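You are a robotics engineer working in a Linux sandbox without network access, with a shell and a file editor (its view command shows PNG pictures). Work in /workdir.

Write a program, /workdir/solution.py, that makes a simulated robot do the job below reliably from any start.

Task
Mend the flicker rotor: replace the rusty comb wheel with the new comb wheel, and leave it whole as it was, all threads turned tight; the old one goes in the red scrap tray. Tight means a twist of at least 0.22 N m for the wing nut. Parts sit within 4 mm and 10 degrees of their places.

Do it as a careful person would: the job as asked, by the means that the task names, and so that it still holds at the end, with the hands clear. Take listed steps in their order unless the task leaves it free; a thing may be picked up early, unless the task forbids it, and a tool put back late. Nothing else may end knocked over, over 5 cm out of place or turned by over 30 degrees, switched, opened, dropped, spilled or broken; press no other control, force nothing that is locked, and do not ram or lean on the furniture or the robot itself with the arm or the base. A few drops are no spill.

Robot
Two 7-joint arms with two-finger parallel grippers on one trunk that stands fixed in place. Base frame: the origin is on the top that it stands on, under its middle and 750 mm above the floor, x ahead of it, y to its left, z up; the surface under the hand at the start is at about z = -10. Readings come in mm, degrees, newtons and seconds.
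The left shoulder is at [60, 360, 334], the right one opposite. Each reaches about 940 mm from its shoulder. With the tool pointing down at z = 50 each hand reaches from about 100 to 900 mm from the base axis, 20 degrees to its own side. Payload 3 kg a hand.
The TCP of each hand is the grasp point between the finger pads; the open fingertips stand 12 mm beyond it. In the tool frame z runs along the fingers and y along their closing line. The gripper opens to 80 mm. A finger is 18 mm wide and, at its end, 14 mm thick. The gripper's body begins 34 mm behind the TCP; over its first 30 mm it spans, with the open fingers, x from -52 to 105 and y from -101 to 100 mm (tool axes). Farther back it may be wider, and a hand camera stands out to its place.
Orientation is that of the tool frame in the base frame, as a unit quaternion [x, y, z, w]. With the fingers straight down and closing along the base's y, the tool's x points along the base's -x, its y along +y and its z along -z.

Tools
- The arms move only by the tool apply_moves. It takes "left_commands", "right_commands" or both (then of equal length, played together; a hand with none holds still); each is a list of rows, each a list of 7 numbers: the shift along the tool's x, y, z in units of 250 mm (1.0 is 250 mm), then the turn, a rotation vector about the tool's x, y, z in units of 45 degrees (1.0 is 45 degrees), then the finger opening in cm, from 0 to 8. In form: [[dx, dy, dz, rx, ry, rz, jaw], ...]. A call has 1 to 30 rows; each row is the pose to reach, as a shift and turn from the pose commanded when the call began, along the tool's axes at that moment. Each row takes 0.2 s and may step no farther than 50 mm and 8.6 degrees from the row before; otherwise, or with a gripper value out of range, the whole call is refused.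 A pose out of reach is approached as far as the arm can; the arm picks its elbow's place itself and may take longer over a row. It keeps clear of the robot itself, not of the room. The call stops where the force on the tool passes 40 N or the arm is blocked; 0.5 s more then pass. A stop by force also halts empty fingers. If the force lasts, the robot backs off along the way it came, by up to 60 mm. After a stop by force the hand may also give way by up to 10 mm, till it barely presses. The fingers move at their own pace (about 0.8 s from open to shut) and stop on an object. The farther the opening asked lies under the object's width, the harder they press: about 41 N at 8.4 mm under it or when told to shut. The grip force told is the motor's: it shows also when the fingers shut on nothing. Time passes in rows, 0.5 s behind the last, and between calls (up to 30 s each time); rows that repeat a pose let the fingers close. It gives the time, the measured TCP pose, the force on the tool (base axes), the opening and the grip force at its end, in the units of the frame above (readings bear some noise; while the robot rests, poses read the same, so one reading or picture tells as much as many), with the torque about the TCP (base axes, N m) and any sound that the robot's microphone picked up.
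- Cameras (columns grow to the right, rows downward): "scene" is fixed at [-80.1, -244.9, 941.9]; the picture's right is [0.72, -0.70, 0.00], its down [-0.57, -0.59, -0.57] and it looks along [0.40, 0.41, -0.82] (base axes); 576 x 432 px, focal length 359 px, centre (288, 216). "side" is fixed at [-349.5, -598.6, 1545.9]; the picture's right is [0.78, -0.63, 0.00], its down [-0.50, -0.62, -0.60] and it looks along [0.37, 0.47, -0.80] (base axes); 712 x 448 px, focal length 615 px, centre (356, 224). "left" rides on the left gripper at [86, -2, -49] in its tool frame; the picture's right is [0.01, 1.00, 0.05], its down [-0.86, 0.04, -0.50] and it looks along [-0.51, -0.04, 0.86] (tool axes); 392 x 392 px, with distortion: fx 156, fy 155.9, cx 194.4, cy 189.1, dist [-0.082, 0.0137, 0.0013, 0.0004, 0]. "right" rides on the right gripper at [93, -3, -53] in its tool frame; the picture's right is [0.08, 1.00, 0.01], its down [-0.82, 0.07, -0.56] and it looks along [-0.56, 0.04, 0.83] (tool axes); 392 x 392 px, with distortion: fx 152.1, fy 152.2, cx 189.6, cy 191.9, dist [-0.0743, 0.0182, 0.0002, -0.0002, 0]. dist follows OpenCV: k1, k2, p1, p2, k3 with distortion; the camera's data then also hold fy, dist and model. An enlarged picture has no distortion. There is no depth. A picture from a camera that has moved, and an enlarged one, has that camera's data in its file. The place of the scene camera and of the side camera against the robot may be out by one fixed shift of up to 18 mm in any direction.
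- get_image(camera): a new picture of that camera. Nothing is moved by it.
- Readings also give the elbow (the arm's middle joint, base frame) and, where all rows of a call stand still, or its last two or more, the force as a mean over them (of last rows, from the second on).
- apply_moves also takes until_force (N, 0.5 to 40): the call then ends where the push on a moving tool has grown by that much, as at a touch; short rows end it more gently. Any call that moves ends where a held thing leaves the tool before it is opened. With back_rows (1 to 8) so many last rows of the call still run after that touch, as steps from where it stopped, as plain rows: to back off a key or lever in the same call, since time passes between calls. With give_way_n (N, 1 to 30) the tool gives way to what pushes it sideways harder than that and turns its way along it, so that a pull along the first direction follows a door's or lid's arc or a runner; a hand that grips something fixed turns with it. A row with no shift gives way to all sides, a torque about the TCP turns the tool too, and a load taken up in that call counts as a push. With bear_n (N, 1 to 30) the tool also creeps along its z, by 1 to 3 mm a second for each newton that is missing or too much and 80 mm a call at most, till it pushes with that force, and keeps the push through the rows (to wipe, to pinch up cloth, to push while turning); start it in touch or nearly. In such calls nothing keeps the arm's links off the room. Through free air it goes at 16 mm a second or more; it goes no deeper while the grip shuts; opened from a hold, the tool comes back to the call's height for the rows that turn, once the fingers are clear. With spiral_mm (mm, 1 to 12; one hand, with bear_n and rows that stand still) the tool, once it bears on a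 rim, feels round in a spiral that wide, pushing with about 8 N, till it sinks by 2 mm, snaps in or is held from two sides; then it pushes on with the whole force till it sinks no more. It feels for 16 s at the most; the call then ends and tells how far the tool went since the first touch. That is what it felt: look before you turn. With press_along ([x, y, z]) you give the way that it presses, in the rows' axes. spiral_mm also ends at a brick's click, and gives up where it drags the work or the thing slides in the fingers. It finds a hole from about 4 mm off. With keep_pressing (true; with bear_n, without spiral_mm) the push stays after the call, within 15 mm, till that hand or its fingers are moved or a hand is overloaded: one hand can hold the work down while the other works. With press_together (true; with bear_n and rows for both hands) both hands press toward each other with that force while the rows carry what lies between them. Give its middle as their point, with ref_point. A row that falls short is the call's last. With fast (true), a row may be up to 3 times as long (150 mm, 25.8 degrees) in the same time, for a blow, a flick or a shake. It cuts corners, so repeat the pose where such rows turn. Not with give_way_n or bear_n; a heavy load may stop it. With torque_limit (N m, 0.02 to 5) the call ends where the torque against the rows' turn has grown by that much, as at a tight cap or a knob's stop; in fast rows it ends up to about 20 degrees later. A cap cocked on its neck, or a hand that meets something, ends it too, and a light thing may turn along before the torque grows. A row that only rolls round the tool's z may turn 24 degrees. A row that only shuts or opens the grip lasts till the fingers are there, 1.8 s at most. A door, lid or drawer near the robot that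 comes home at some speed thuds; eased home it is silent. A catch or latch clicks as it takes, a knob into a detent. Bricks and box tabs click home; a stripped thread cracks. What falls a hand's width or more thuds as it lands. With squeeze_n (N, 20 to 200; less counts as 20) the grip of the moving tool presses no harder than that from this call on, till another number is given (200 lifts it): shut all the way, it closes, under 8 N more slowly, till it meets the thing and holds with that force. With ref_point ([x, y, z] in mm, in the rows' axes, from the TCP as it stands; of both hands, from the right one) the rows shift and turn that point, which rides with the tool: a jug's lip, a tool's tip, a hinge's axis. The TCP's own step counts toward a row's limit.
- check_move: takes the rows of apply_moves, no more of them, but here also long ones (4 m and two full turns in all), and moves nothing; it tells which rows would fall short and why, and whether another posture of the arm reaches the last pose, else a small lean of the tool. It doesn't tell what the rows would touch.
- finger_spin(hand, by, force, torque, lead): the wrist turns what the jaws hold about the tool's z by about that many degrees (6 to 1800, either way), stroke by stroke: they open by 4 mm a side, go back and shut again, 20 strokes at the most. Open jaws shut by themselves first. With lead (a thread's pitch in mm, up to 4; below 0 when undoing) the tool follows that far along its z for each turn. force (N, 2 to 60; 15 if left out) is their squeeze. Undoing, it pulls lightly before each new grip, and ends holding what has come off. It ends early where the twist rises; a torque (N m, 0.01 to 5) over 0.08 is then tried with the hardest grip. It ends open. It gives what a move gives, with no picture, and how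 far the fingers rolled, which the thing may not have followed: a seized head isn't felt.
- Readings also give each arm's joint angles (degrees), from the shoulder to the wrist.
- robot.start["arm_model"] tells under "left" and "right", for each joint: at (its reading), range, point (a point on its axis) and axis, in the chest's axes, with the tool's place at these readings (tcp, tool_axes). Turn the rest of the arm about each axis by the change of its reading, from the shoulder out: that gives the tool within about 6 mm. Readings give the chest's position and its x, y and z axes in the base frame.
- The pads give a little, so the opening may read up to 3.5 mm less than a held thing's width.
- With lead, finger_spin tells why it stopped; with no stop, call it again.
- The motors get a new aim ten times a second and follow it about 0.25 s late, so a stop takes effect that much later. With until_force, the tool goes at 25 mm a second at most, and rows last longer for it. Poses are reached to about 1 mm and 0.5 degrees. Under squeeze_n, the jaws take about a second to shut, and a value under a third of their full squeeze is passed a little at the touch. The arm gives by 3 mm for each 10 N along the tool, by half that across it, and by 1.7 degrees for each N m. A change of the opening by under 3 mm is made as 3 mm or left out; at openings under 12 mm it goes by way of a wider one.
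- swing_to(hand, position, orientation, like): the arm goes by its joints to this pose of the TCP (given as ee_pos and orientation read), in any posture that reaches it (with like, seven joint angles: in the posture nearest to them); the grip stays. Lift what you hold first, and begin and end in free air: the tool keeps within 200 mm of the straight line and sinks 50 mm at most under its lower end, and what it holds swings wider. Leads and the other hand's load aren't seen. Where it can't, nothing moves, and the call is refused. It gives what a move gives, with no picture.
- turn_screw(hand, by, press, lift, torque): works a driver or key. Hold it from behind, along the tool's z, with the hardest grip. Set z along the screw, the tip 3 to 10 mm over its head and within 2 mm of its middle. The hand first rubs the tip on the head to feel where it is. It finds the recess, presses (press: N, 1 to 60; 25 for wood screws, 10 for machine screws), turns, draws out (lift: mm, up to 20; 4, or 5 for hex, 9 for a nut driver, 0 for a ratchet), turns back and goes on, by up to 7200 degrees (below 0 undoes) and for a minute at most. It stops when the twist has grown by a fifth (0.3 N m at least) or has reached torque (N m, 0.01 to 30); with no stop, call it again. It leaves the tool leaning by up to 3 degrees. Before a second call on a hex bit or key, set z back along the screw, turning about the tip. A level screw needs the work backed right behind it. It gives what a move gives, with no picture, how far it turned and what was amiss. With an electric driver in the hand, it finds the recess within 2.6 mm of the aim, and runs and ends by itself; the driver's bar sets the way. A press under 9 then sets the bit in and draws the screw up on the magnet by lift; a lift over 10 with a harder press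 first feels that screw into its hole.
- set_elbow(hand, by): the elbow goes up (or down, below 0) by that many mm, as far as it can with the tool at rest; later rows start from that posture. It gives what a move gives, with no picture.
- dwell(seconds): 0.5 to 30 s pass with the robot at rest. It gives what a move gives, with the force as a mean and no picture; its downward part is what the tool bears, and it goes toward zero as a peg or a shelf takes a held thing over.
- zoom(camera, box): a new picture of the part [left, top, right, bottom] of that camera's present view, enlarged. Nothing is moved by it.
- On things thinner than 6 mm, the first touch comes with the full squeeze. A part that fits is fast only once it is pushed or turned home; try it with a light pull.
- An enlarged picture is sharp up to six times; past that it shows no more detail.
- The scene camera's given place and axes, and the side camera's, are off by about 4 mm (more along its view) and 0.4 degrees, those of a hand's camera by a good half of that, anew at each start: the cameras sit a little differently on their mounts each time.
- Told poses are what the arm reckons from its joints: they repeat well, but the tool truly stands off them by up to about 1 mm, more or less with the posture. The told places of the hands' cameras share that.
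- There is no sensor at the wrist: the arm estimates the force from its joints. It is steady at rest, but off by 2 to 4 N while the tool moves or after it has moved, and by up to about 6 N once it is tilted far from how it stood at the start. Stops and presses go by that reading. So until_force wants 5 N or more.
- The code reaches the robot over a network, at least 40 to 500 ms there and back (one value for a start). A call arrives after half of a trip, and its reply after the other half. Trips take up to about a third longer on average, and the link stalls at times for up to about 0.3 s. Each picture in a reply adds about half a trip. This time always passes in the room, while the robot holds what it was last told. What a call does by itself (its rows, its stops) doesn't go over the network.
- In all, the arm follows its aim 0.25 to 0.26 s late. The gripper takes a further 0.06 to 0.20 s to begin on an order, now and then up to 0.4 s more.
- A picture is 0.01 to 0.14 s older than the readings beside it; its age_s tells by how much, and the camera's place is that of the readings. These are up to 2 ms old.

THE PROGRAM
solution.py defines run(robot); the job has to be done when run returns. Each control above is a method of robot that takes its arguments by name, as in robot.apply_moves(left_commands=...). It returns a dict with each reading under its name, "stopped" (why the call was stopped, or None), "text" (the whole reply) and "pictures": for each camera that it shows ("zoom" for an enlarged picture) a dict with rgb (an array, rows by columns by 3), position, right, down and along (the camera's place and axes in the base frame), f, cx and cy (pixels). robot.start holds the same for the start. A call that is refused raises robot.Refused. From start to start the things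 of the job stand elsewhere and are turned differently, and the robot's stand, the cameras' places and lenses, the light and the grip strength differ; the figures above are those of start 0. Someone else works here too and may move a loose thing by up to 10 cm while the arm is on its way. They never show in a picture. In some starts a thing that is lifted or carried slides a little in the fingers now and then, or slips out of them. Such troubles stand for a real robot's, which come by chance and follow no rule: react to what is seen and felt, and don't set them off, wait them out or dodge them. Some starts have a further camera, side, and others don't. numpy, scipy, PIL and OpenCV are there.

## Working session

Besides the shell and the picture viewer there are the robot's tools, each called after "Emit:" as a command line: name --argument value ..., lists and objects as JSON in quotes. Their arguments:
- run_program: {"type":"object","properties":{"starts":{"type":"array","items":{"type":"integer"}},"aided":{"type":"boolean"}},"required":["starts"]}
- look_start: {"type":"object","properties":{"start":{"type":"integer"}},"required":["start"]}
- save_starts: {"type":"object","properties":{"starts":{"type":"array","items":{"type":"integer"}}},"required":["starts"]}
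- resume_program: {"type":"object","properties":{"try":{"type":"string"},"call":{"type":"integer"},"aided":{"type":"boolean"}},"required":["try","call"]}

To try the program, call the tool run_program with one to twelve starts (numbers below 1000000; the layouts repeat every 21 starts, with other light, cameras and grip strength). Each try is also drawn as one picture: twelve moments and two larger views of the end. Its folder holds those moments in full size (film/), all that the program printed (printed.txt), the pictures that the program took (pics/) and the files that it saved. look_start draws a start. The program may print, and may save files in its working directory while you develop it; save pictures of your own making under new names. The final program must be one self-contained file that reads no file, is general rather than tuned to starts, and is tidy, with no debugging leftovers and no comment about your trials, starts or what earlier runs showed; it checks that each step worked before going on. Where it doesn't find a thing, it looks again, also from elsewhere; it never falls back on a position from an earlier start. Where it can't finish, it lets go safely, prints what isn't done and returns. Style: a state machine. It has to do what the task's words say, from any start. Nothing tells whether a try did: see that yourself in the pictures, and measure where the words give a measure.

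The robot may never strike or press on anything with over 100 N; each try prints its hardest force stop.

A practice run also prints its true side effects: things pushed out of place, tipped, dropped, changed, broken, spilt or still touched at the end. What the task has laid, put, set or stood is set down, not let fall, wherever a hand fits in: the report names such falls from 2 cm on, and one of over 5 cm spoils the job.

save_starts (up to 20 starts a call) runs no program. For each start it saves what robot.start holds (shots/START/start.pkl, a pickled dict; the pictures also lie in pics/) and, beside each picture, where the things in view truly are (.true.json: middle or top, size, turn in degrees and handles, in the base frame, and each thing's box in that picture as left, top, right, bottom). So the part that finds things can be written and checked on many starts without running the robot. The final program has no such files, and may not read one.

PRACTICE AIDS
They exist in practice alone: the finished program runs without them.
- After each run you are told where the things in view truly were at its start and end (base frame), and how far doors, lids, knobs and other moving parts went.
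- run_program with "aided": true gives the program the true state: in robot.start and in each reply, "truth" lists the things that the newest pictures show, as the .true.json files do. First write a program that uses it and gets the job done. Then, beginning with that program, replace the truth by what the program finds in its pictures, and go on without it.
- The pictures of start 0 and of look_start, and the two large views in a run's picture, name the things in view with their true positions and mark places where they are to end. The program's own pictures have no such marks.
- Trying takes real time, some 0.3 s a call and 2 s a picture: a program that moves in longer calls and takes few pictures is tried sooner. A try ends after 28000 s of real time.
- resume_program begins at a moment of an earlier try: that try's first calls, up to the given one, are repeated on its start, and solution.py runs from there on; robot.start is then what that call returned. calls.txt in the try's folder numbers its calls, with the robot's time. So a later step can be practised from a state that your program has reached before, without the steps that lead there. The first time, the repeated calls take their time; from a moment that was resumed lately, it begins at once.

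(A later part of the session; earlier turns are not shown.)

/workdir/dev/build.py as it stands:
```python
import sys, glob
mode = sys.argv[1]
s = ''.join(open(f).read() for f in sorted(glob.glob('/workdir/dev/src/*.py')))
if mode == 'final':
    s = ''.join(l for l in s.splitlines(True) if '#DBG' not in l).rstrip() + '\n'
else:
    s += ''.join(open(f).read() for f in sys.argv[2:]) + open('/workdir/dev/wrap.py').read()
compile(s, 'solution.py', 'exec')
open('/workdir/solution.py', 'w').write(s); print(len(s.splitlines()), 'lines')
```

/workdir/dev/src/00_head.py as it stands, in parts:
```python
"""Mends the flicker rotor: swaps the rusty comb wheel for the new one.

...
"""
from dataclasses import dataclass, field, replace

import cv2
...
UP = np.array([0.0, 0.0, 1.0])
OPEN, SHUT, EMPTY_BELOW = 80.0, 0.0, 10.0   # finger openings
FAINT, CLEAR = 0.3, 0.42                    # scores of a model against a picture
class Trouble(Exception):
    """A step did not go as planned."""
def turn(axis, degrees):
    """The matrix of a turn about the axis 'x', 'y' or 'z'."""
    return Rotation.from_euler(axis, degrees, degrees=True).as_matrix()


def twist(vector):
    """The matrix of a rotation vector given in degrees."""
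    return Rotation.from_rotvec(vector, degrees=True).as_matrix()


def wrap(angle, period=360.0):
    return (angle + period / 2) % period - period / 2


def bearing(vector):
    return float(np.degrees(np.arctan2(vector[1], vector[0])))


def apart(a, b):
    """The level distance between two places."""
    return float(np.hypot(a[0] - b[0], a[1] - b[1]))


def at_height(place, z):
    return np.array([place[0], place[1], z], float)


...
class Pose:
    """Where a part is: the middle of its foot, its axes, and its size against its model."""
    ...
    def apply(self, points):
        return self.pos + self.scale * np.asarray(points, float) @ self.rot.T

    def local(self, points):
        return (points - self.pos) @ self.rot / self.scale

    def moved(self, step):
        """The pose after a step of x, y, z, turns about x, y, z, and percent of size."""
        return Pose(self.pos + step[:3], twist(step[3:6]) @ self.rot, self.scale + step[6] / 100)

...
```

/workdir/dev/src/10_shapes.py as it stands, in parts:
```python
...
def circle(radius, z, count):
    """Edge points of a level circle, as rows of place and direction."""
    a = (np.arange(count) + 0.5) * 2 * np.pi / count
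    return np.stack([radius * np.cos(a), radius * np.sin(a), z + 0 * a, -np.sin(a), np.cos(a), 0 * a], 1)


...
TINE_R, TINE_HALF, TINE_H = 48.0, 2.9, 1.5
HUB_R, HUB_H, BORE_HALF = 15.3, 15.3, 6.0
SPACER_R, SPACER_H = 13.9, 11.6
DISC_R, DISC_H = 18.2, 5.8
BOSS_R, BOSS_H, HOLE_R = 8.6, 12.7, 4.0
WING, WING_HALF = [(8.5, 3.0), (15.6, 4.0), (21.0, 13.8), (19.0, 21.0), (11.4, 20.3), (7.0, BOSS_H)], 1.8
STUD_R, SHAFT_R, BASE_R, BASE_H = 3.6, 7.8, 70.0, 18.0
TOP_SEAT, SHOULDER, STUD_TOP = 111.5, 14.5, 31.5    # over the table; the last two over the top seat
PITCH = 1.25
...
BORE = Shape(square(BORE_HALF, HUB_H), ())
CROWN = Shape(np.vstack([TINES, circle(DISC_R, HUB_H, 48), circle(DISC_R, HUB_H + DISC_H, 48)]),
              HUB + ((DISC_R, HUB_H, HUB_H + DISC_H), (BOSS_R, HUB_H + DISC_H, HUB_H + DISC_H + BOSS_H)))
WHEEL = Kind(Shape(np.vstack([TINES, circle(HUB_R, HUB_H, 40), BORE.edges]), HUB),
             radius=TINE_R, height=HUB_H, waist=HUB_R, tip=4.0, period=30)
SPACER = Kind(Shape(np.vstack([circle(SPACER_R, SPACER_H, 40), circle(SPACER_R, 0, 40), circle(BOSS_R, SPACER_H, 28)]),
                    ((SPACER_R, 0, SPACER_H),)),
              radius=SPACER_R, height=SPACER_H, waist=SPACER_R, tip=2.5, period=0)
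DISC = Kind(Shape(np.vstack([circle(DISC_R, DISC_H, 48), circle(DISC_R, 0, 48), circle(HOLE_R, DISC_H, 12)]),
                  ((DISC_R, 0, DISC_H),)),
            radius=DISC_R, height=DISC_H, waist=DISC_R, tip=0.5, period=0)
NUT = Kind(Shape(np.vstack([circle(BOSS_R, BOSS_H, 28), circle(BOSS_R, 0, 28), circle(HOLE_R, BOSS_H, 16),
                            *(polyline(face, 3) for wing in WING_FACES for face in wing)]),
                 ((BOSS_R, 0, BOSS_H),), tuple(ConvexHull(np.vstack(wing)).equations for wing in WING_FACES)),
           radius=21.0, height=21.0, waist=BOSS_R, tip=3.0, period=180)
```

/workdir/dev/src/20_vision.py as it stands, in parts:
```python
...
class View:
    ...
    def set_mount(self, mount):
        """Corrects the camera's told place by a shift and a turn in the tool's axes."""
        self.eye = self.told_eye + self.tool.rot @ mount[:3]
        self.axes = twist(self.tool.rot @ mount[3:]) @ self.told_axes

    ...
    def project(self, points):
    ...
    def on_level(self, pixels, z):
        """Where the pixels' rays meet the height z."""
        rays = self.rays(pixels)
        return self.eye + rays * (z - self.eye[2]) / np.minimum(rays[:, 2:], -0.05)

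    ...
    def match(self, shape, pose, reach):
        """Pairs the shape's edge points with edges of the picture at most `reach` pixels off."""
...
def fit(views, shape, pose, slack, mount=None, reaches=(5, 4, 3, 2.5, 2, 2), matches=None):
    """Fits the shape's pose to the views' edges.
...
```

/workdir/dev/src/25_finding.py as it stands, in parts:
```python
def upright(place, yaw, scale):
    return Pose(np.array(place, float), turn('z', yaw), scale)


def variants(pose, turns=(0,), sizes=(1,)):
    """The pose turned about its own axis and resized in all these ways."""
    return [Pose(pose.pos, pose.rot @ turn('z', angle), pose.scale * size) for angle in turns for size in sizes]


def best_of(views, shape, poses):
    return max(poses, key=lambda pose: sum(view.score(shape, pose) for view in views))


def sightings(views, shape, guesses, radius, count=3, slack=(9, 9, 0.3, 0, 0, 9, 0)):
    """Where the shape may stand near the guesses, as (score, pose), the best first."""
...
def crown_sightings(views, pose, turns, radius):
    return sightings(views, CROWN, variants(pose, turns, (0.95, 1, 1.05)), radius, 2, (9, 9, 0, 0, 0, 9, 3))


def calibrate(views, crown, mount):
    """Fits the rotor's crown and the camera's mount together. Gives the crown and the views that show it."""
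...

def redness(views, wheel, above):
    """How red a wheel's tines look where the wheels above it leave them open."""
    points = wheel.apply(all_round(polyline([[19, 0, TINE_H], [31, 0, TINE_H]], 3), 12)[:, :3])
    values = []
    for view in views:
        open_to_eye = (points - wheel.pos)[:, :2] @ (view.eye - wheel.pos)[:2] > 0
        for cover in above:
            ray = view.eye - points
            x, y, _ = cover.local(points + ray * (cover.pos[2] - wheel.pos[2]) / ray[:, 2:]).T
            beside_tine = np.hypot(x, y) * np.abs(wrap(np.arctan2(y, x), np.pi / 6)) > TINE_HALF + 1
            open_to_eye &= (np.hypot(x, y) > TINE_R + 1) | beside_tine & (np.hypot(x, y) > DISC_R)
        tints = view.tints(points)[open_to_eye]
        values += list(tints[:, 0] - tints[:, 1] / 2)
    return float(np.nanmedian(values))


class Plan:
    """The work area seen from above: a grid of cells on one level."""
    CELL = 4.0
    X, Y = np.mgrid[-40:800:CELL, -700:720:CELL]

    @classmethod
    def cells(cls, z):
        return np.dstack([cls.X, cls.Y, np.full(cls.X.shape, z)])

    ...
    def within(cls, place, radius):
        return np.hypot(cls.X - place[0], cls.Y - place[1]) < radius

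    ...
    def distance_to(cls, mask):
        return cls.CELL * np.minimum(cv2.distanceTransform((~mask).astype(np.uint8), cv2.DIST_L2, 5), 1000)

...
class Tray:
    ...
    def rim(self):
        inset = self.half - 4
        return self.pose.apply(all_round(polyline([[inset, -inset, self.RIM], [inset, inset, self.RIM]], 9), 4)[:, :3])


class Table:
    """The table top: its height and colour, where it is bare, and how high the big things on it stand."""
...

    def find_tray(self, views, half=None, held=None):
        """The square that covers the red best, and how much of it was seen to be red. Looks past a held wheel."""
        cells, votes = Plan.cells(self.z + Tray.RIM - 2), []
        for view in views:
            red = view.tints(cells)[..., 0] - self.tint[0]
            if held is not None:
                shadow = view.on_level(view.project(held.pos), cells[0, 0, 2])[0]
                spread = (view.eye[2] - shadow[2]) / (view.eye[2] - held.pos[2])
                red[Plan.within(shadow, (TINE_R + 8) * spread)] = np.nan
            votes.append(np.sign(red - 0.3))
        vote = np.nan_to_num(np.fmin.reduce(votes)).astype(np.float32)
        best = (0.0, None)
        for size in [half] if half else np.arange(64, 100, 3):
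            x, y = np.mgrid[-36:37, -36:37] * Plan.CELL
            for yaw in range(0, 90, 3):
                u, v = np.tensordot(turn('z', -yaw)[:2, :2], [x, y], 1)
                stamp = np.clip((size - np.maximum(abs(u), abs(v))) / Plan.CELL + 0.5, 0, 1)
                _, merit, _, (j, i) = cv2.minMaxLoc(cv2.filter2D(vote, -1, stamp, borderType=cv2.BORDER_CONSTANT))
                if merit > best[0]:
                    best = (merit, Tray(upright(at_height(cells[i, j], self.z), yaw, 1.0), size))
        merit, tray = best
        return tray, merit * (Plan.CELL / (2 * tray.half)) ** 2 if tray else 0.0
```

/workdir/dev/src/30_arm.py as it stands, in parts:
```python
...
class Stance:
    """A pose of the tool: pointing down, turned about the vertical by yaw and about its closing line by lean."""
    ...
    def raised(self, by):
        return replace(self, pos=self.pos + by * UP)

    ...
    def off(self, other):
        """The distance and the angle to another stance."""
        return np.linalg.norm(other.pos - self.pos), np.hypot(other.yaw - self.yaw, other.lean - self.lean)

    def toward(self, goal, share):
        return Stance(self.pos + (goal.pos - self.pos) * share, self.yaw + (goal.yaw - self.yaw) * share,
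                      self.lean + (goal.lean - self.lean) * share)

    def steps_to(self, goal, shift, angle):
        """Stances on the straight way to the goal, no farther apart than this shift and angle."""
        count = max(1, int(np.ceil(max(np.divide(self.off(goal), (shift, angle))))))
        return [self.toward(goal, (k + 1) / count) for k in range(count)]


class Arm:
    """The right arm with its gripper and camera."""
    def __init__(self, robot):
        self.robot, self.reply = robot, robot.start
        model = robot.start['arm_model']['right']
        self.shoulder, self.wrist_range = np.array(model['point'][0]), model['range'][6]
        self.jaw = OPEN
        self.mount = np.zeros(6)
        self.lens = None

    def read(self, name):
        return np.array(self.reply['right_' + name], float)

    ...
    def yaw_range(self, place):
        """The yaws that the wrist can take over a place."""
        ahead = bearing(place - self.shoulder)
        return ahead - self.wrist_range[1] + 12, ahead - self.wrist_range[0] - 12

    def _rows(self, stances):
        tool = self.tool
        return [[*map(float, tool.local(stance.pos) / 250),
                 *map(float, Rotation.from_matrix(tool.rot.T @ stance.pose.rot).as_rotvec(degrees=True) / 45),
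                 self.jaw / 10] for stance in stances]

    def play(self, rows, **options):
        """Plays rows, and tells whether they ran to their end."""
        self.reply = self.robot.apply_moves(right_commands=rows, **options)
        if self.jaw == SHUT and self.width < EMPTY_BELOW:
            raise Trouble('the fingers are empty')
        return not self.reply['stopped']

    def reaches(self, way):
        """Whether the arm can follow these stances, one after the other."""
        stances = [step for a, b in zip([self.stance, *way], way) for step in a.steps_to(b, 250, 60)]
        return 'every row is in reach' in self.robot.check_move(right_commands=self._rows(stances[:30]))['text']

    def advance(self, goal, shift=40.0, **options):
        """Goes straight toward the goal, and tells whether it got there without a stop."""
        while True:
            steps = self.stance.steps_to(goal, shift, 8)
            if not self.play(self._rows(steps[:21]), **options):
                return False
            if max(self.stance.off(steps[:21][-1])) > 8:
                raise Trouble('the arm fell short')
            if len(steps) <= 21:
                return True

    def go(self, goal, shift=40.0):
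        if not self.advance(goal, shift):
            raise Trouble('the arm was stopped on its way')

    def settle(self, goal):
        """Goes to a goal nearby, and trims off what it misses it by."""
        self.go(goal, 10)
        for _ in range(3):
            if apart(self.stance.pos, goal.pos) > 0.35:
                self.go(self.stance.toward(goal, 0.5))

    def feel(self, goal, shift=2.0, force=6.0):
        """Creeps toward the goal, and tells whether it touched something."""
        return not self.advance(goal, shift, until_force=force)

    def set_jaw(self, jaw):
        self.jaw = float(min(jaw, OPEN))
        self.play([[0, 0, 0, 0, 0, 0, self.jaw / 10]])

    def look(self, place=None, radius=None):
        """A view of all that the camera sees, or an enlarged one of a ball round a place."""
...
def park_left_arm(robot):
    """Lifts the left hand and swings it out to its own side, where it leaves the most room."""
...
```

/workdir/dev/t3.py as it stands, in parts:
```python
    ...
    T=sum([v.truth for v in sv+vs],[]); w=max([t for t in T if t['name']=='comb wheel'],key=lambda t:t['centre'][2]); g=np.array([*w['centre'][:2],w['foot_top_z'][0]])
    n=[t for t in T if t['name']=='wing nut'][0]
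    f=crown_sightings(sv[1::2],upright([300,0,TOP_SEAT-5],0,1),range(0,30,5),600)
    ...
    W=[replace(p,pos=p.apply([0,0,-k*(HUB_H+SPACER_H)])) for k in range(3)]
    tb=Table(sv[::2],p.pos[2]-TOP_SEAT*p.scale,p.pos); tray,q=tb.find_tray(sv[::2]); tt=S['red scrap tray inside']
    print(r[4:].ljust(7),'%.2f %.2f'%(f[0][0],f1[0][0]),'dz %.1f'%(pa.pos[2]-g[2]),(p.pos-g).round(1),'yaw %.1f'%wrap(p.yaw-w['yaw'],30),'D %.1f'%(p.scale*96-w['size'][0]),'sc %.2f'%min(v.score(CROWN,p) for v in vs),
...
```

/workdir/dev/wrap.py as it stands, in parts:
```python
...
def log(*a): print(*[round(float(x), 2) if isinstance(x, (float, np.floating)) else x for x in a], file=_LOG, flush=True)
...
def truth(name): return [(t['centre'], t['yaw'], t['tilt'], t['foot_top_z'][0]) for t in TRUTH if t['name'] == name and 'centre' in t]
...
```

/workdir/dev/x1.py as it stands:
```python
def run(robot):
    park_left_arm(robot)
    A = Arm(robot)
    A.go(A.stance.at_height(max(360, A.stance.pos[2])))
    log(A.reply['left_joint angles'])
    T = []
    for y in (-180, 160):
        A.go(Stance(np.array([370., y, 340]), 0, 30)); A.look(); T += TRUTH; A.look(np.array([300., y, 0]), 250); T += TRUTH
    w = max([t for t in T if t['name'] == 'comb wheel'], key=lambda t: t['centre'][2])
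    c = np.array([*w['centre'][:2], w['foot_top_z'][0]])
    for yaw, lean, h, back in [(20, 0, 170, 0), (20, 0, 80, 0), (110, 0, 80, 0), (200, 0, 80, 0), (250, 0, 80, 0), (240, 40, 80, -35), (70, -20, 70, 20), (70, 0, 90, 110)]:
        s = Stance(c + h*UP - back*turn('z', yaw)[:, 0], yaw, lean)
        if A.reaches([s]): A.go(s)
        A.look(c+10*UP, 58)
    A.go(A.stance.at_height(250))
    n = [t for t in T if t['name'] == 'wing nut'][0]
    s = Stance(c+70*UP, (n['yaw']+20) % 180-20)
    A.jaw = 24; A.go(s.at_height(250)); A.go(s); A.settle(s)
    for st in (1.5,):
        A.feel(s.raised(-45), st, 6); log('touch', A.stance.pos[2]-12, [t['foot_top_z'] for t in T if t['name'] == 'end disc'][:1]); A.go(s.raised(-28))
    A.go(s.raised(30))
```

```bash
cd /workdir/dev && python3 - <<'E'
def sub(p,*pairs):
    s=open(p).read()
    for a,b in pairs:
        assert a in s,a
        s=s.replace(a,b)
    open(p,'w').write(s)
sub('src/10_shapes.py',("8.6, 12.7, 4.0","8.6, 11.6, 4.0"),("[(8.5, 3.0), (15.6, 4.0), (21.0, 13.8), (19.0, 21.0), (11.4, 20.3), (7.0, BOSS_H)]","[(8.5, 2.7), (15.6, 3.7), (21.0, 13.5), (19.0, 20.8), (11.4, 20.0), (7.0, BOSS_H)]"))
sub('src/00_head.py',("from dataclasses import dataclass, field, replace\n","from collections import Counter\nfrom dataclasses import dataclass, replace\nfrom enum import Enum, auto\n"),
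('''    def moved(self, step):''','''    def carry(self, other):
        """A pose given in this one's axes, in the base frame."""
        return Pose(self.apply(other.pos), self.rot @ other.rot, other.scale)

    def relative(self, other):
        """A pose given in the base frame, in this one's axes."""
        return Pose(self.local(other.pos), self.rot.T @ other.rot, other.scale)

    def moved(self, step):'''))
sub('src/30_arm.py',('''    def settle(self, goal):
        """Goes to a goal nearby, and trims off what it misses it by."""
        self.go(goal, 10)
        for _ in range(3):
            if apart(self.stance.pos, goal.pos) > 0.35:
                self.go(self.stance.toward(goal, 0.5))

''',''),
("        self.mount = np.zeros(6)\n        self.lens = None\n","        self.lag = np.zeros(3)      # how far the tool is thought to stand off its commanded place\n        self.mount = np.zeros(6)    # the correction of the camera's told place\n        self.lens = None            # the last plain view, by which enlarged ones are aimed\n"),
("tool.local(stance.pos) / 250","tool.local(stance.pos + self.lag) / 250"),
('''        if self.jaw == SHUT and self.width < EMPTY_BELOW:''','''        self.lag = np.zeros(3)
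        if self.jaw == SHUT and self.width < EMPTY_BELOW:'''),
('''                raise Trouble('the arm fell short')
''','''                raise Trouble('the arm fell short')
            self.lag = 0.7 * np.clip(self.stance.pos - steps[:21][-1].pos, -0.7, 0.7)
'''),
('''    def set_jaw(self, jaw):''','''    def wriggle(self, width):
        """Bears down lightly and feels round in a spiral until what it holds sinks."""
        down = -UP @ self.tool.rot
        self.play([[0, 0, 0, 0, 0, 0, SHUT]] * 4, bear_n=7, spiral_mm=width, press_along=down.tolist())

    def screw(self, by, step=22.5, **options):
        """Rolls the upright tool along the thread, to the left if above 0. Tells whether nothing stopped it."""
        shares = np.linspace(0, 1, int(np.ceil(abs(by) / step)) + 1)[1:].tolist()
        return self.play([[0, 0, -by * t * PITCH / 360 / 250, 0, 0, -by * t / 45, self.jaw / 10] for t in shares], **options)

    def set_jaw(self, jaw):'''))
E
cat > src/40_bench.py <<'E'
# ---------------------------------------------------------------- what stands where

def lattice(x, y, z, gap):
    axes = [np.linspace(a, b, int(np.ceil(abs(b - a) / gap)) + 1) for a, b in (x, y, z)]
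    return np.stack(np.meshgrid(*axes), -1).reshape(-1, 3)


HAND = np.vstack([
    lattice((-20, 20), (-15, 15), (-34, -34), 5), lattice((-20, 20), (-102, 102), (-34, -34), 10),
    *(lattice((side * x, side * x), (-102, 102), (z, z), 8)
      for x, z in ((22, -44), (24, -56), (27, -75), (31, -100)) for side in (-1, 1)),
    lattice((-52, -30), (-18, 18), (-80, -42), 10), lattice((76, 108), (-20, 20), (-80, -46), 12),
    *(circle(46, z, 24)[:, :3] for z in range(-110, -300, -45))])
WRIST = np.vstack([circle(60, 0, 16), circle(45, -42, 12), circle(15, -60, 4)])[:, :3]


@dataclass(eq=False)
class Part:
    name: str
    kind: Kind
    pose: Pose      # where it was last seen or left
    seat: Pose      # its place on the shaft


class Bench:
    """The rotor, the loose parts and the tray, and the room that they leave."""

    def __init__(self, crown, table):
        self.crown, self.table, self.tray = crown, table, None
        self.stud_top = crown.apply([0, 0, STUD_TOP])
        self.shaft_yaw = None
        self.stack, self.loose = [], []
        z = -2 * (HUB_H + SPACER_H)
        for name, kind in (('bottom wheel', WHEEL), ('lower spacer', SPACER), ('middle wheel', WHEEL),
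                           ('upper spacer', SPACER), ('top wheel', WHEEL), ('end disc', DISC), ('wing nut', NUT)):
            seat = replace(crown, pos=crown.apply([0, 0, z]))
            self.stack.append(Part(name, kind, seat, seat))
            z += kind.height

    def posts(self, but=None):
        """Upright cylinders that enclose the things, as rows of x, y, top and radius."""
        size = self.crown.scale
        rows = [(*at_height(self.crown.pos, self.table.z + BASE_H), BASE_R), (*self.stud_top, STUD_R * size),
                (*self.crown.apply([0, 0, SHOULDER]), SHAFT_R * size)]
        for part in self.stack + self.loose:
            if part is not but:
                top = part.pose.pos + part.kind.height * size * UP
                rows.append((*top, part.kind.waist * size))
                rows.append((*(part.pose.pos + 4 * UP if part.kind is WHEEL else top), part.kind.radius * size))
        if self.tray:
            rows += [(*point, 6) for point in self.tray.rim()]
        return np.array(rows)

    def headroom(self, points, margin, but=None):
        """How high each point is over the table, and over the things within the margin round it."""
        x, y, top, radius = self.posts(but).T
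        over = np.hypot(points[:, :1] - x, points[:, 1:2] - y) < radius + margin
        ground = np.max([Plan.read(self.table.heights, points + shift) for shift in circle(margin, 0, 5)[:, :3]], 0)
        return points[:, 2] - np.maximum(ground, np.where(over, top, -np.inf).max(1))

    def parking_spots(self, part):
        """Bare places for a part, the roomy ones near the rotor first."""
        taken = self.table.taken | (self.table.heights > self.table.z + 1)
        for x, y, _, radius in self.posts():
            taken |= Plan.within((x, y), radius)
        if self.tray:
            taken |= Plan.within(self.tray.pose.pos, self.tray.half)
        room = Plan.distance_to(taken) - part.kind.radius
        merit = np.minimum(room, 75) - 0.15 * np.hypot(Plan.X - self.crown.pos[0], Plan.Y - self.crown.pos[1])
        merit -= 0.5 * np.maximum(0, 290 - np.hypot(Plan.X - 60, np.abs(Plan.Y) - 360))
        merit -= 0.5 * np.maximum(0, 240 - Plan.X) + 0.5 * np.maximum(0, Plan.Y - 280)
        merit[(room < 20) | (Plan.X < 150) | (Plan.X > 620) | (np.abs(Plan.Y) > 480)] = -np.inf
        for _ in range(8):
            if merit.max() > -np.inf:
                spot = Plan.cells(self.table.z)[np.unravel_index(merit.argmax(), merit.shape)]
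                merit[Plan.within(spot, 60)] = -np.inf
                yield spot


class Pilot:
    """Picks stances that are clear and in reach, and takes the hand and its load there."""

    def __init__(self, arm, bench):
        self.arm, self.bench = arm, bench
        self.held = None    # the part in the fingers
        self.grasp = None   # its pose in the tool's axes

    def hand(self, stance, jaw):
        """Points that outline the fingers, the hand and the wrist at a stance."""
        tool = stance.pose
        finger = np.vstack([lattice((-9, 9), (jaw / 2, jaw / 2 + 14), (0, 12), 7),
                            lattice((-10, 10), (jaw / 2 + 12, jaw / 2 + 26), (-18, -18), 7)])
        cuff = tool.apply([0, 0, -210])
        inward = tool.local(at_height(self.arm.shoulder, 0)) * [1, 1, 0]
        wrist = cuff + tool.rot @ inward * 88 / np.linalg.norm(inward)
        return np.vstack([tool.apply(np.vstack([HAND, finger, finger * [1, -1, 1]])), wrist + WRIST])

    def headroom(self, stance, jaw, but=None):
        return self.bench.headroom(self.hand(stance, jaw), 2, but).min()

    def _cruising_height(self, corners):
        """The least height of the tool at which hand and load pass well over all things along a way."""
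        heights = [corners[0].pos[2], corners[-1].pos[2]]
        for a, b in zip(corners, corners[1:]):
            for stance in a.steps_to(b, 20, 10):
                points = self.hand(stance, max(self.arm.width, self.arm.jaw))
                if self.held:
                    rings = [circle(radius, 0, 16)[:, :3] for radius in np.arange(self.held.kind.radius, 0, -16)]
                    points = np.vstack([points, stance.pose.carry(self.grasp).apply(np.vstack(rings))])
                heights.append(stance.pos[2] + 10 - self.bench.headroom(points, 15).min())
        return max(heights)

    def way_to(self, goal, then=()):
        """A way up, across and down to the goal, straight or else by the middle of the table; or None."""
        here, middle = self.arm.stance, np.array([340.0, -30.0, 200.0])
        for corners in ([here, goal], [here, replace(here, pos=middle), replace(goal, pos=middle), goal]):
            height = self._cruising_height(corners)
            way = [corner.at_height(height) for corner in corners] + [goal]
            if self.arm.reaches([*way, *then]):
                return way

    def travel(self, goal):
        way = self.way_to(goal)
        if not way:
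            raise Trouble('no way leads there')
        for stance in way:
            if max(self.arm.stance.off(stance)) > 3:
                self.arm.go(stance)

    def hover(self, stance):
        """The stance from which the hand comes down to this one, over the stud or over whatever lies loose."""
        on_shaft = apart(stance.pos, self.bench.stud_top) < 30
        return stance.at_height(max(stance.pos[2] + 15, self.bench.stud_top[2] + 36 if on_shaft else self.bench.table.z + 66))

    def choose(self, stances, jaw, but=None, drop=0.0):
        """The handiest of the stances that is in reach and, raised by `drop` at most, clear; or None."""
        rated, here = [], self.arm.stance
        for stance in stances:
            low, high = self.arm.yaw_range(stance.pos)
            lack = max(0.0, -self.headroom(stance, jaw, but)) if low < stance.yaw < high else np.inf
            if lack <= drop:
                crowded = (self.bench.headroom(self.hand(stance, jaw), 20, but) < 10).sum()
                awkward = abs(stance.yaw - (low + high) / 2) + abs(stance.yaw - here.yaw) / 2
                rated.append((crowded + 5 * lack + awkward / 10, stance.raised(lack), stance))
        for _, lowest, stance in sorted(rated, key=lambda item: item[0]):
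            if self.way_to(self.hover(lowest), [lowest]):
                return stance

    def view_of(self, place, radius, distance, yaws=YAWS):
        """Takes the camera to this distance from a place, and gives an enlarged view of it."""
        aim = np.array([90, 0, -51]) + turn('y', -8 if self.held else -22)[:, 2] * distance
        for lean in (15, 35, -10):
            stances = [Stance(place - Stance(place, yaw, lean).pose.rot @ aim, yaw, lean) for yaw in yaws]
            stance = self.choose(stances, OPEN)
            if stance:
                self.travel(stance)
                return self.arm.look(place, radius)
        raise Trouble('the camera cannot get there')


def gripping(kind, place, yaw, lean):
    """The stance that grips an upright part by its waist. A leaning hand stays back a little, off the shaft."""
    cos, sin = np.cos(np.radians(lean)), np.sin(np.radians(lean))
    return Stance(place + turn('z', yaw) @ [5 * sin, 0, kind.tip + 12 * cos + 9 * abs(sin)], yaw, lean)


def setting(grasp, place, yaw):
    """The stance at this yaw in which a part with this grasp stands upright at the place."""
    stance = Stance(place, yaw, bearing([-grasp.rot[2, 2], grasp.rot[0, 2]]))
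    return replace(stance, pos=place - stance.pose.rot @ grasp.pos)


E
sed -i 's/^FAINT, CLEAR = .*/&\nYAWS = range(-90, 301, 15)/' src/00_head.py
cat > src/50_mend.py <<'E'
# ---------------------------------------------------------------- the job

SURVEY_PLACES = [(370, -250), (370, -20), (370, 210), (300, 100), (330, -130)]
ROTOR_VIEWS = [(20, 0, 80, 0), (110, 0, 80, 0), (200, 0, 80, 0), (240, 40, 80, 35),
               (70, -20, 75, -20), (70, 0, 90, -110)]       # yaw, lean, height over the top seat, shift ahead
LEANS = (0, -15, 20, 36, 48)
SLIDE = 12.0            # how far a part may slide down to its place where the hand has no room to follow it
NUT_JAW = 56.0          # clears the nut's wings
SNUG, TIGHT = 0.45, 0.6
TRIES = 6


class State(Enum):
    SURVEY = auto()
    MEASURE = auto()
    DECIDE = auto()
    UNSCREW = auto()
    TAKE_OFF = auto()
    PARK = auto()
    SCRAP = auto()
    SEARCH = auto()
    PICK_UP = auto()
    PUT_ON = auto()
    TIGHTEN = auto()
    INSPECT = auto()
    RECOVER = auto()
    GIVE_UP = auto()
    DONE = auto()


class Mend:
    """The state machine. Each state is the method of its name, which returns the next state."""

    def __init__(self, robot):
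        self.robot, self.arm = robot, Arm(robot)
        self.bench = self.pilot = None
        self.overviews, self.crown = [], None
        self.rusty = self.nut = None
        self.goal = []          # the stack as it is to be
        self.part = None        # the part being dealt with
        self.scrapped = self.tight = False
        self.troubles, self.last_trouble = Counter(), None

    def run(self):
        park_left_arm(self.robot)
        state = State.SURVEY
        while state is not State.DONE:
            log('STATE', state.name, self.part and self.part.name)  #DBG
            try:
                state = getattr(self, state.name.lower())()
            except (Trouble, self.robot.Refused) as trouble:
                log('TROUBLE', state.name, trouble); print('trouble', state.name, self.part and self.part.name, str(trouble)[:80])  #DBG
                self.last_trouble = trouble
                self.troubles[state, self.part] += 1
                state = State.RECOVER if self.troubles[state, self.part] < TRIES else State.GIVE_UP

    # ------------------------------------------------------------ states

    def survey(self):
        """Looks over the table from above and finds the rotor."""
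        arm, found = self.arm, []
        arm.go(arm.stance.at_height(max(360, arm.stance.pos[2])))
        self.overviews = []
        for k, (x, y) in enumerate(SURVEY_PLACES):
            arm.go(Stance(np.array([x, y, 340.0]), 0, 30))
            self.overviews.append(arm.look())
            view = arm.look(np.array([x - 70, y, 0]), 250)
            found += crown_sightings([view], upright([x - 70, y, TOP_SEAT - 5], 0, 1), range(0, 30, 5), 300)
            score, self.crown = max(found, key=lambda item: item[0], default=(0, None))
            if k >= 2 and score > CLEAR:
                log('crown', score, self.crown.pos)  #DBG
                return State.MEASURE
        raise Trouble('the rotor is not to be seen')

    def measure(self):
        """Views the rotor from all round, which tells its place and size, the camera's mount and the rusty seat."""
        arm = self.arm
        arm.go(Stance(at_height(self.crown.pos, 340), 20))
        arm.go(Stance(self.crown.pos + 180 * UP, 20))
        views = [arm.look(self.crown.pos + 10 * UP, 70)]
        score, crown = crown_sightings(views, replace(self.crown, scale=1), range(0, 30, 3), 35)[0]
        if score < CLEAR:
            raise Trouble('the rotor is not where it seemed to be')
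        rough = Bench(crown, Table(self.overviews, crown.pos[2] - TOP_SEAT, crown.pos))
        pilot = Pilot(arm, rough)
        for yaw, lean, height, ahead in ROTOR_VIEWS:
            stance = Stance(crown.pos + turn('z', yaw) @ [ahead, 0, height], yaw, lean)
            if pilot.headroom(stance, OPEN) > 15 and pilot.way_to(stance):
                pilot.travel(stance)
                views.append(arm.look(crown.pos + 10 * UP, 62))
        crown, views = calibrate(views, crown, arm.mount)
        for view in self.overviews:
            view.set_mount(arm.mount)
        log('crown', crown.pos, crown.yaw, crown.scale * 96, arm.mount, [round(v.score(CROWN, crown), 2) for v in views], truth('comb wheel'))  #DBG

        bench = Bench(crown, Table(self.overviews, crown.pos[2] - TOP_SEAT * crown.scale, crown.pos))
        bench.tray, share = bench.table.find_tray(self.overviews)
        if share < 0.6:
            raise Trouble('the scrap tray is not to be seen')
        wheels = [part for part in bench.stack if part.kind is WHEEL]
        reds = [redness(views, part.seat, [p.seat for p in wheels[k + 1:]]) for k, part in enumerate(wheels)]
        log('reds', np.round(reds, 2).tolist(), 'tray', bench.tray.pose.pos, bench.tray.half, share)  #DBG
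        if not max(reds) > np.median(reds) + 0.1:
            raise Trouble('no wheel looks rusty')
        self.rusty, self.nut = wheels[int(np.argmax(reds))], bench.stack[-1]
        self.rusty.name = 'rusty wheel'
        guess = replace(crown, pos=at_height(crown.pos, bench.table.z))
        seen = [pose for _, pose in sightings(self.overviews, WHEEL.shape, variants(guess, range(0, 30, 6)), 500, 2)
                if apart(pose.pos, crown.pos) > BASE_R]
        self.part = Part('new wheel', WHEEL, best_of(self.overviews, WHEEL.shape, seen or [guess]), self.rusty.seat)
        bench.loose.append(self.part)
        self.goal = [self.part if part is self.rusty else part for part in bench.stack]
        self.bench, self.pilot = bench, Pilot(arm, bench)
        return State.SEARCH

    def decide(self):
        """Picks the next step from where the parts are."""
        stack, held = self.bench.stack, self.pilot.held
        if held:
            self.part = held
            return State.SCRAP if held is self.rusty else State.PUT_ON if self.scrapped else State.PARK
        if self.rusty in stack:
            self.part = stack[-1]
            return State.UNSCREW if self.part is self.nut else State.TAKE_OFF
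        if stack != self.goal:
            self.part = self.goal[len(stack)] if self.scrapped else self.rusty
            return State.PICK_UP
        return State.INSPECT if self.tight else State.TIGHTEN

    def unscrew(self):
        """Undoes the nut by half turns, until a light pull lifts it."""
        arm, (start, end) = self.arm, self.stroke_ends()
        grip = self.reach_for_nut(start + 45)
        for _ in range(24):
            self.shut_on(self.nut)
            if not arm.screw(end - grip.yaw):
                raise Trouble('the nut does not turn')
            grip = Stance(grip.pos + (end - grip.yaw) * PITCH / 360 * UP, end)
            if not arm.feel(grip.raised(8), shift=1, force=7):
                self.take(self.nut, upright(grip.pos - (12 + NUT.tip - 8) * UP, end, self.nut.seat.scale))
                self.draw_off()
                return State.DECIDE
            grip = self.swing_back(grip, start)
        raise Trouble('the nut does not come off')

    def take_off(self):
        """Draws the topmost part off the shaft, with the hand leaning where the stud is in its way."""
        part, pilot = self.part, self.pilot
        if part is self.rusty:
            self.look_for_tray()
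        stance = self.grip_for(part, YAWS, (0, 36, 48))
        self.arm.jaw = self.jaw_for(part)
        pilot.travel(pilot.hover(stance).raised(15))
        view = self.arm.look(part.seat.pos + 8 * UP, 58)
        if part is not self.rusty and not self.is_seated(part, view):
            raise Trouble(f'the {part.name} is not on its seat')
        if part.kind is WHEEL and self.bench.shaft_yaw is None:
            self.bench.shaft_yaw = with_bore(view, part.seat).yaw
            log('shaft yaw', self.bench.shaft_yaw, truth('comb wheel'))  #DBG
        self.reach_down(stance)
        self.shut_on(part)
        self.take(part, part.seat)
        if part is not self.rusty: self.measure_grasp()  #DBG
        self.draw_off()
        return State.DECIDE

    def park(self):
        """Sets the held part down on a bare spot of the table."""
        part, pilot, table = self.part, self.pilot, self.bench.table
        for spot in self.bench.parking_spots(part):
            stance = pilot.choose([setting(pilot.grasp, spot, yaw) for yaw in YAWS], self.jaw_for(part), drop=3)
            if not stance:
                continue
            pilot.travel(stance.at_height(table.z + 160))
            if table.is_bare(self.arm.look(), spot, part.kind.radius + 12, self.held_pose(), part.kind):
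                pilot.travel(pilot.hover(stance))
                self.measure_grasp()
                if self.set_down(setting(pilot.grasp, spot, stance.yaw), 4):
                    self.bench.loose.append(part)
                    return State.DECIDE if self.sight(part) else State.SEARCH
            table.taken |= Plan.within(spot, part.kind.radius + 12)
        raise Trouble(f'there is no room for the {part.name}')

    def scrap(self):
        """Sets the rusty wheel down in the middle of the tray."""
        pilot, bench = self.pilot, self.bench
        for _ in range(3):
            spot = bench.tray.pose.pos + Tray.FLOOR * UP
            stance = pilot.choose([setting(pilot.grasp, spot, yaw) for yaw in YAWS], self.jaw_for(self.rusty), drop=SLIDE)
            if not stance:
                self.troubles[State.SCRAP, self.rusty] += 1
                return State.PARK
            pilot.travel(pilot.hover(stance).raised(20))
            tray, share = bench.table.find_tray([self.arm.look()], bench.tray.half, self.held_pose())
            log('tray', tray and tray.pose.pos - spot, share, truth('red scrap tray'))  #DBG
            if share > 0.2 and apart(tray.pose.pos, spot) < 12 and self.set_down(stance, 9):
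                self.scrapped = True
                return State.DECIDE
            self.look_for_tray()
        raise Trouble('the rusty wheel does not go into the tray')

    def search(self):
        """Looks for a loose part: round its last place from two sides, and then all over the table."""
        part, z = self.part, self.bench.table.z
        near = at_height(part.pose.pos, z)
        far = sorted((np.array([x, y, z]) for x in (180, 400) for y in range(-440, 441, 220)), key=lambda p: apart(p, near))
        self.arm.jaw = OPEN
        for place, yaws in [(near, YAWS[:12]), (near, YAWS[14:]), *((place, YAWS) for place in far)]:
            try:
                view = self.pilot.view_of(place, 160, 290, yaws)
            except Trouble:
                continue
            if self.recognise(part, view, place, 190):
                return State.DECIDE
        raise Trouble(f'the {part.name} is not to be found')

    def pick_up(self):
        """Takes a part from the table, after a last look from just above it."""
        part, pilot = self.part, self.pilot
        leans = [lean for lean in LEANS if part is self.rusty or self.fits_on(part, lean)]
        self.arm.jaw = self.jaw_for(part)
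        for _ in range(4):
            yaws = part.pose.yaw + np.array([-180, 0, 180, 360]) if part.kind is NUT else YAWS
            stance = self.grip_for(part, yaws, leans)
            pilot.travel(pilot.hover(stance))
            if not self.sight(part):
                self.troubles[State.PICK_UP, part] += 1
                return State.SEARCH if self.troubles[State.PICK_UP, part] < TRIES else State.GIVE_UP
            askew = wrap(part.pose.yaw - stance.yaw, 180) if part.kind is NUT else 0
            aimed = gripping(part.kind, part.pose.pos, stance.yaw + askew, stance.lean)
            if max(stance.off(aimed)) < 8:
                self.arm.go(pilot.hover(aimed).raised(-10))
                self.reach_down(aimed)
                self.shut_on(part)
                self.take(part, part.pose)
                self.arm.go(pilot.hover(aimed), 10)
                return State.DECIDE
        raise Trouble(f'the {part.name} does not stay in its place')

    def put_on(self):
        """Threads the held part on the shaft, as it is seen to lie in the fingers."""
        part, arm, pilot = self.part, self.arm, self.pilot
        for _ in range(3):
            stance = pilot.choose(self.seatings(part), self.jaw_for(part), drop=SLIDE)
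            if not stance:
                self.troubles[State.PUT_ON, part] += 1
                return State.PARK if self.troubles[State.PUT_ON, part] < TRIES else State.GIVE_UP
            pilot.travel(pilot.hover(stance))
            self.measure_grasp()
            aimed = min(self.seatings(part), key=lambda other: abs(other.yaw - stance.yaw))
            if max(stance.off(aimed)) < 5:
                break
        clear = self.bench.stud_top[2] - part.seat.pos[2]
        arm.go(aimed.raised(clear + 10), 10)
        arm.go(aimed.raised(clear + 5), 5)
        if part.kind is NUT:
            self.thread_on(aimed.raised(clear - 3), 5)
            self.start_nut()
        else:
            lack = max(0.0, 2 - pilot.headroom(aimed, self.jaw_for(part)))
            self.thread_on(aimed.raised(lack + 1.5), 1.5 if lack > 2 else 5)
        self.let_go()
        if not self.is_seated(part, arm.look(part.seat.pos + 8 * UP, 58)):
            raise Trouble(f'the {part.name} has not gone home')
        self.bench.stack.append(part)
        return State.DECIDE

    def tighten(self):
        """Runs the nut down by half turns until it is snug, and then turns it tight."""
        arm, (end, start) = self.arm, self.stroke_ends()
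        grip = self.reach_for_nut(start - 45)
        for _ in range(24):
            self.shut_on(self.nut)
            if not arm.screw(end - grip.yaw, 10, torque_limit=SNUG) and not arm.screw(-45, 2, torque_limit=TIGHT):
                self.tight = True
                arm.set_jaw(NUT_JAW)
                arm.go(self.pilot.hover(arm.stance).raised(15))
                return State.DECIDE
            turned = arm.stance.yaw - grip.yaw
            grip = Stance(grip.pos + turned * PITCH / 360 * UP, grip.yaw + turned)
            grip = self.swing_back(grip, grip.yaw + 180)
        raise Trouble('the nut does not get tight')

    def inspect(self):
        """Checks the rotor and the tray, and lifts the hand clear."""
        nut = self.nut_on_stud(self.pilot.view_of(self.nut.seat.pos, 58, 170))
        log('final nut gap', nut and nut.pos - self.nut.seat.pos)  #DBG
        self.arm.go(self.arm.stance.at_height(330))
        print('The rotor is mended.')
        return State.DONE

    def recover(self):
        """Gets the hand clear after a trouble, and takes stock of what it held."""
        if self.bench is None:
            return State.SURVEY
        arm, pilot, bench, part = self.arm, self.pilot, self.bench, self.part
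        if pilot.held and not self.holds(part):
            part.pose, pilot.held = upright(at_height(arm.stance.pos, bench.table.z), 0, part.seat.scale), None
        if not pilot.held:
            arm.set_jaw(max(arm.width, self.jaw_for(part)))
        arm.feel(pilot.hover(arm.stance), shift=5, force=25)
        if pilot.held or part in bench.stack + bench.loose:
            return State.DECIDE
        if self.is_seated(part, pilot.view_of(part.seat.pos + 8 * UP, 58, 190)):
            bench.stack.append(part)
            return State.DECIDE
        bench.loose.append(part)
        return State.SEARCH

    def give_up(self):
        print('Not done:', self.last_trouble)
        return State.DONE

    # ------------------------------------------------------------ gripping and setting down

    def jaw_for(self, part):
        return 2 * part.kind.waist * part.seat.scale + 18

    def holds(self, part):
        return abs(self.arm.width + 1 - 2 * part.kind.waist * part.seat.scale) < 3.5

    def held_pose(self):
        return self.arm.tool.carry(self.pilot.grasp)

    def grip_for(self, part, yaws, leans):
        for lean in leans:
            stances = [gripping(part.kind, part.pose.pos, yaw, lean) for yaw in yaws]
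            stance = self.pilot.choose(stances, self.jaw_for(part), but=part, drop=1.5)
            if stance:
                return stance
        raise Trouble(f'the {part.name} is out of reach')

    def fits_on(self, part, lean):
        """Whether a hand that leans so can bring the part near enough to its seat."""
        stances = [gripping(part.kind, part.seat.pos, yaw, lean) for yaw in YAWS[::3]]
        return max(self.pilot.headroom(stance, self.jaw_for(part)) for stance in stances) > -SLIDE

    def reach_down(self, stance):
        """Lowers the open fingers round a part. If they just touch what it stands on, they come up a little."""
        if self.arm.feel(stance, shift=3):
            if self.arm.stance.pos[2] > stance.pos[2] + 3:
                raise Trouble('the fingers came down on something')
            self.arm.go(self.arm.stance.raised(1))

    def shut_on(self, part):
        self.arm.set_jaw(SHUT)
        if not self.holds(part):
            self.arm.set_jaw(SHUT)
        if not self.holds(part):
            raise Trouble(f'the fingers have not got the {part.name}')

    def take(self, part, pose):
        (self.bench.stack if part in self.bench.stack else self.bench.loose).remove(part)
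        self.pilot.held, self.pilot.grasp = part, self.arm.tool.relative(pose)

    def draw_off(self):
        if self.arm.feel(self.pilot.hover(self.arm.stance), shift=5, force=28):
            raise Trouble(f'the {self.part.name} sticks on the shaft')

    def let_go(self):
        part, self.pilot.held = self.part, None
        part.pose = self.held_pose()
        self.arm.set_jaw(self.jaw_for(part))
        self.arm.go(self.pilot.hover(self.arm.stance).raised(10), 15)

    def set_down(self, stance, leeway):
        """Lowers the held part until it rests, and lets go unless that is more than `leeway` too high."""
        lack = max(0.0, -self.pilot.headroom(stance, self.jaw_for(self.part)))
        self.arm.go(self.pilot.hover(stance).raised(-8))
        self.arm.feel(stance.raised(lack if lack > 3 else -10), shift=3)
        log('set down', self.arm.stance.pos - stance.pos, lack)  #DBG
        if self.arm.stance.pos[2] > stance.pos[2] + lack + leeway:
            self.arm.go(self.pilot.hover(stance))
            return False
        self.let_go()
        return True

    # ------------------------------------------------------------ work on the shaft

    def seatings(self, part):
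        """The stances in which the held part would be on its seat."""
        grasp, yaws = self.pilot.grasp, YAWS
        if part.kind is WHEEL:
            askew = setting(grasp, part.seat.pos, 0).pose.carry(grasp).yaw - self.bench.shaft_yaw
            yaws = np.arange(-90, 361, 90) - wrap(askew, 90)
        elif part.kind is NUT:
            yaws = self.stroke_ends()[1] - np.array([0, 20, 40])
        return [setting(grasp, part.seat.pos, yaw) for yaw in yaws]

    def thread_on(self, depth, beyond):
        """Lowers the held part at least to this stance, and feels for the way where it lands on an edge."""
        arm = self.arm
        arm.feel(depth.raised(-beyond))
        for _ in range(4):
            log('thread_on', arm.stance.pos - depth.pos)  #DBG
            if arm.stance.pos[2] < depth.pos[2]:
                return
            arm.wriggle(3)
            if arm.stance.pos[2] > depth.pos[2]:
                arm.feel(arm.stance.at_height(depth.pos[2] - beyond))
        raise Trouble(f'the {self.part.name} does not go on')

    def start_nut(self):
        """Turns the nut half round on the stud while bearing on it, and checks that the thread has caught."""
        arm = self.arm
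        here = arm.stance
        offset = (here.pos - self.nut.seat.pos) * [1, 1, 0]
        for first in (0, 90):
            angles = -(first + np.arange(7.5, 91, 7.5))
            level = at_height(self.nut.seat.pos, arm.stance.pos[2])
            arm.bear([Stance(level + turn('z', a) @ offset, here.yaw + a, here.lean) for a in angles])
        if not arm.feel(arm.stance.raised(7), shift=1, force=7):
            raise Trouble('the thread has not caught')

    def stroke_ends(self):
        middle = np.mean(self.arm.yaw_range(self.bench.stud_top))
        return middle - 90, middle + 90

    def reach_for_nut(self, near_yaw):
        """Sees how the nut stands on the stud, and brings the open fingers down beside its boss."""
        self.arm.jaw = NUT_JAW
        above = Stance(self.bench.stud_top + 55 * UP, near_yaw)
        self.pilot.travel(above)
        pose = self.nut_on_stud(self.arm.look(self.nut.seat.pos + 8 * UP, 58))
        if not pose:
            raise Trouble('the nut is not to be seen on the stud')
        grip = gripping(NUT, at_height(above.pos, pose.pos[2]), near_yaw + wrap(pose.yaw - near_yaw, 180), 0)
        self.arm.go(grip.at_height(above.pos[2] - 15))
        self.reach_down(grip)
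        return grip

    def swing_back(self, grip, yaw):
        """Opens, and rolls the hand round the nut to a new grip."""
        self.arm.set_jaw(NUT_JAW)
        if not self.arm.screw(yaw - grip.yaw):
            raise Trouble('the hand cannot turn round the nut')
        grip = replace(grip, yaw=yaw)
        self.arm.go(grip)
        return grip

    # ------------------------------------------------------------ looking

    def nut_on_stud(self, view):
        """The nut's pose on the stud, or None."""
        seat = self.nut.seat
        found = [item for lift in (0, 3, 6) for item in
                 sightings([view], NUT.shape, variants(replace(seat, pos=seat.pos + lift * UP), range(0, 180, 6)), 4, 1)]
        score, pose = max(found, key=lambda item: item[0], default=(0, None))
        log('nut', score, pose and (on_axis(view, pose, seat).pos - seat.pos, round(pose.yaw)), truth('wing nut'))  #DBG
        return on_axis(view, pose, seat) if score > FAINT else None

    def is_seated(self, part, view):
        if part.kind is NUT:
            return bool(self.nut_on_stud(view))
        found = sightings([view], part.kind.shape, variants(part.seat, (-4, 0, 4)), 3, 1)
        log('seated', [(round(s, 2), p.pos - part.seat.pos, round(p.yaw - part.seat.yaw, 1)) for s, p in found])  #DBG
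        if found and found[0][0] > FAINT and apart(found[0][1].pos, part.seat.pos) < 2.5:
            part.pose = part.seat
        return part.pose is part.seat

    def recognise(self, part, view, place, radius):
        """Looks in a view for a loose part that stands near a place, and notes its pose."""
        guess = upright(at_height(place, self.bench.table.z), 0, part.seat.scale)
        turns = np.arange(0, part.kind.period or 1, 3 if part.kind is WHEEL else 7.5)
        others = [other for other in self.bench.loose if other is not part]
        for score, pose in sightings([view], part.kind.shape, variants(guess, turns), radius, 5):
            log('recognise', score, pose.pos, pose.yaw, 'from', part.pose.pos)  #DBG
            if score > CLEAR and apart(pose.pos, part.seat.pos) > 55 and all(apart(pose.pos, p.pose.pos) > 20 for p in others):
                part.pose = with_bore(view, pose) if part.kind is WHEEL else pose
                return True
        return False

    def sight(self, part):
        """Whether the part stands about where it is thought to, seen from where the hand is."""
        return self.recognise(part, self.arm.look(part.pose.pos, 62), part.pose.pos, 20)

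    def measure_grasp(self):
        """Sees how the held part lies in the fingers now."""
        expected = self.held_pose()
        score, pose = in_fingers(self.arm.look(expected.pos + 6 * UP, 58), self.part.kind, expected)
        log('grasp', self.part.name, score, np.round(self.arm.tool.rot.T @ (pose.pos - expected.pos), 2).tolist(), 'yaw', pose.yaw - expected.yaw, 'tilt', pose.tilt, 'y', self.arm.tool.local(pose.pos)[1])  #DBG
        if score < FAINT:
            raise Trouble(f'the {self.part.name} is not to be seen in the fingers')
        self.pilot.grasp = self.arm.tool.relative(pose)

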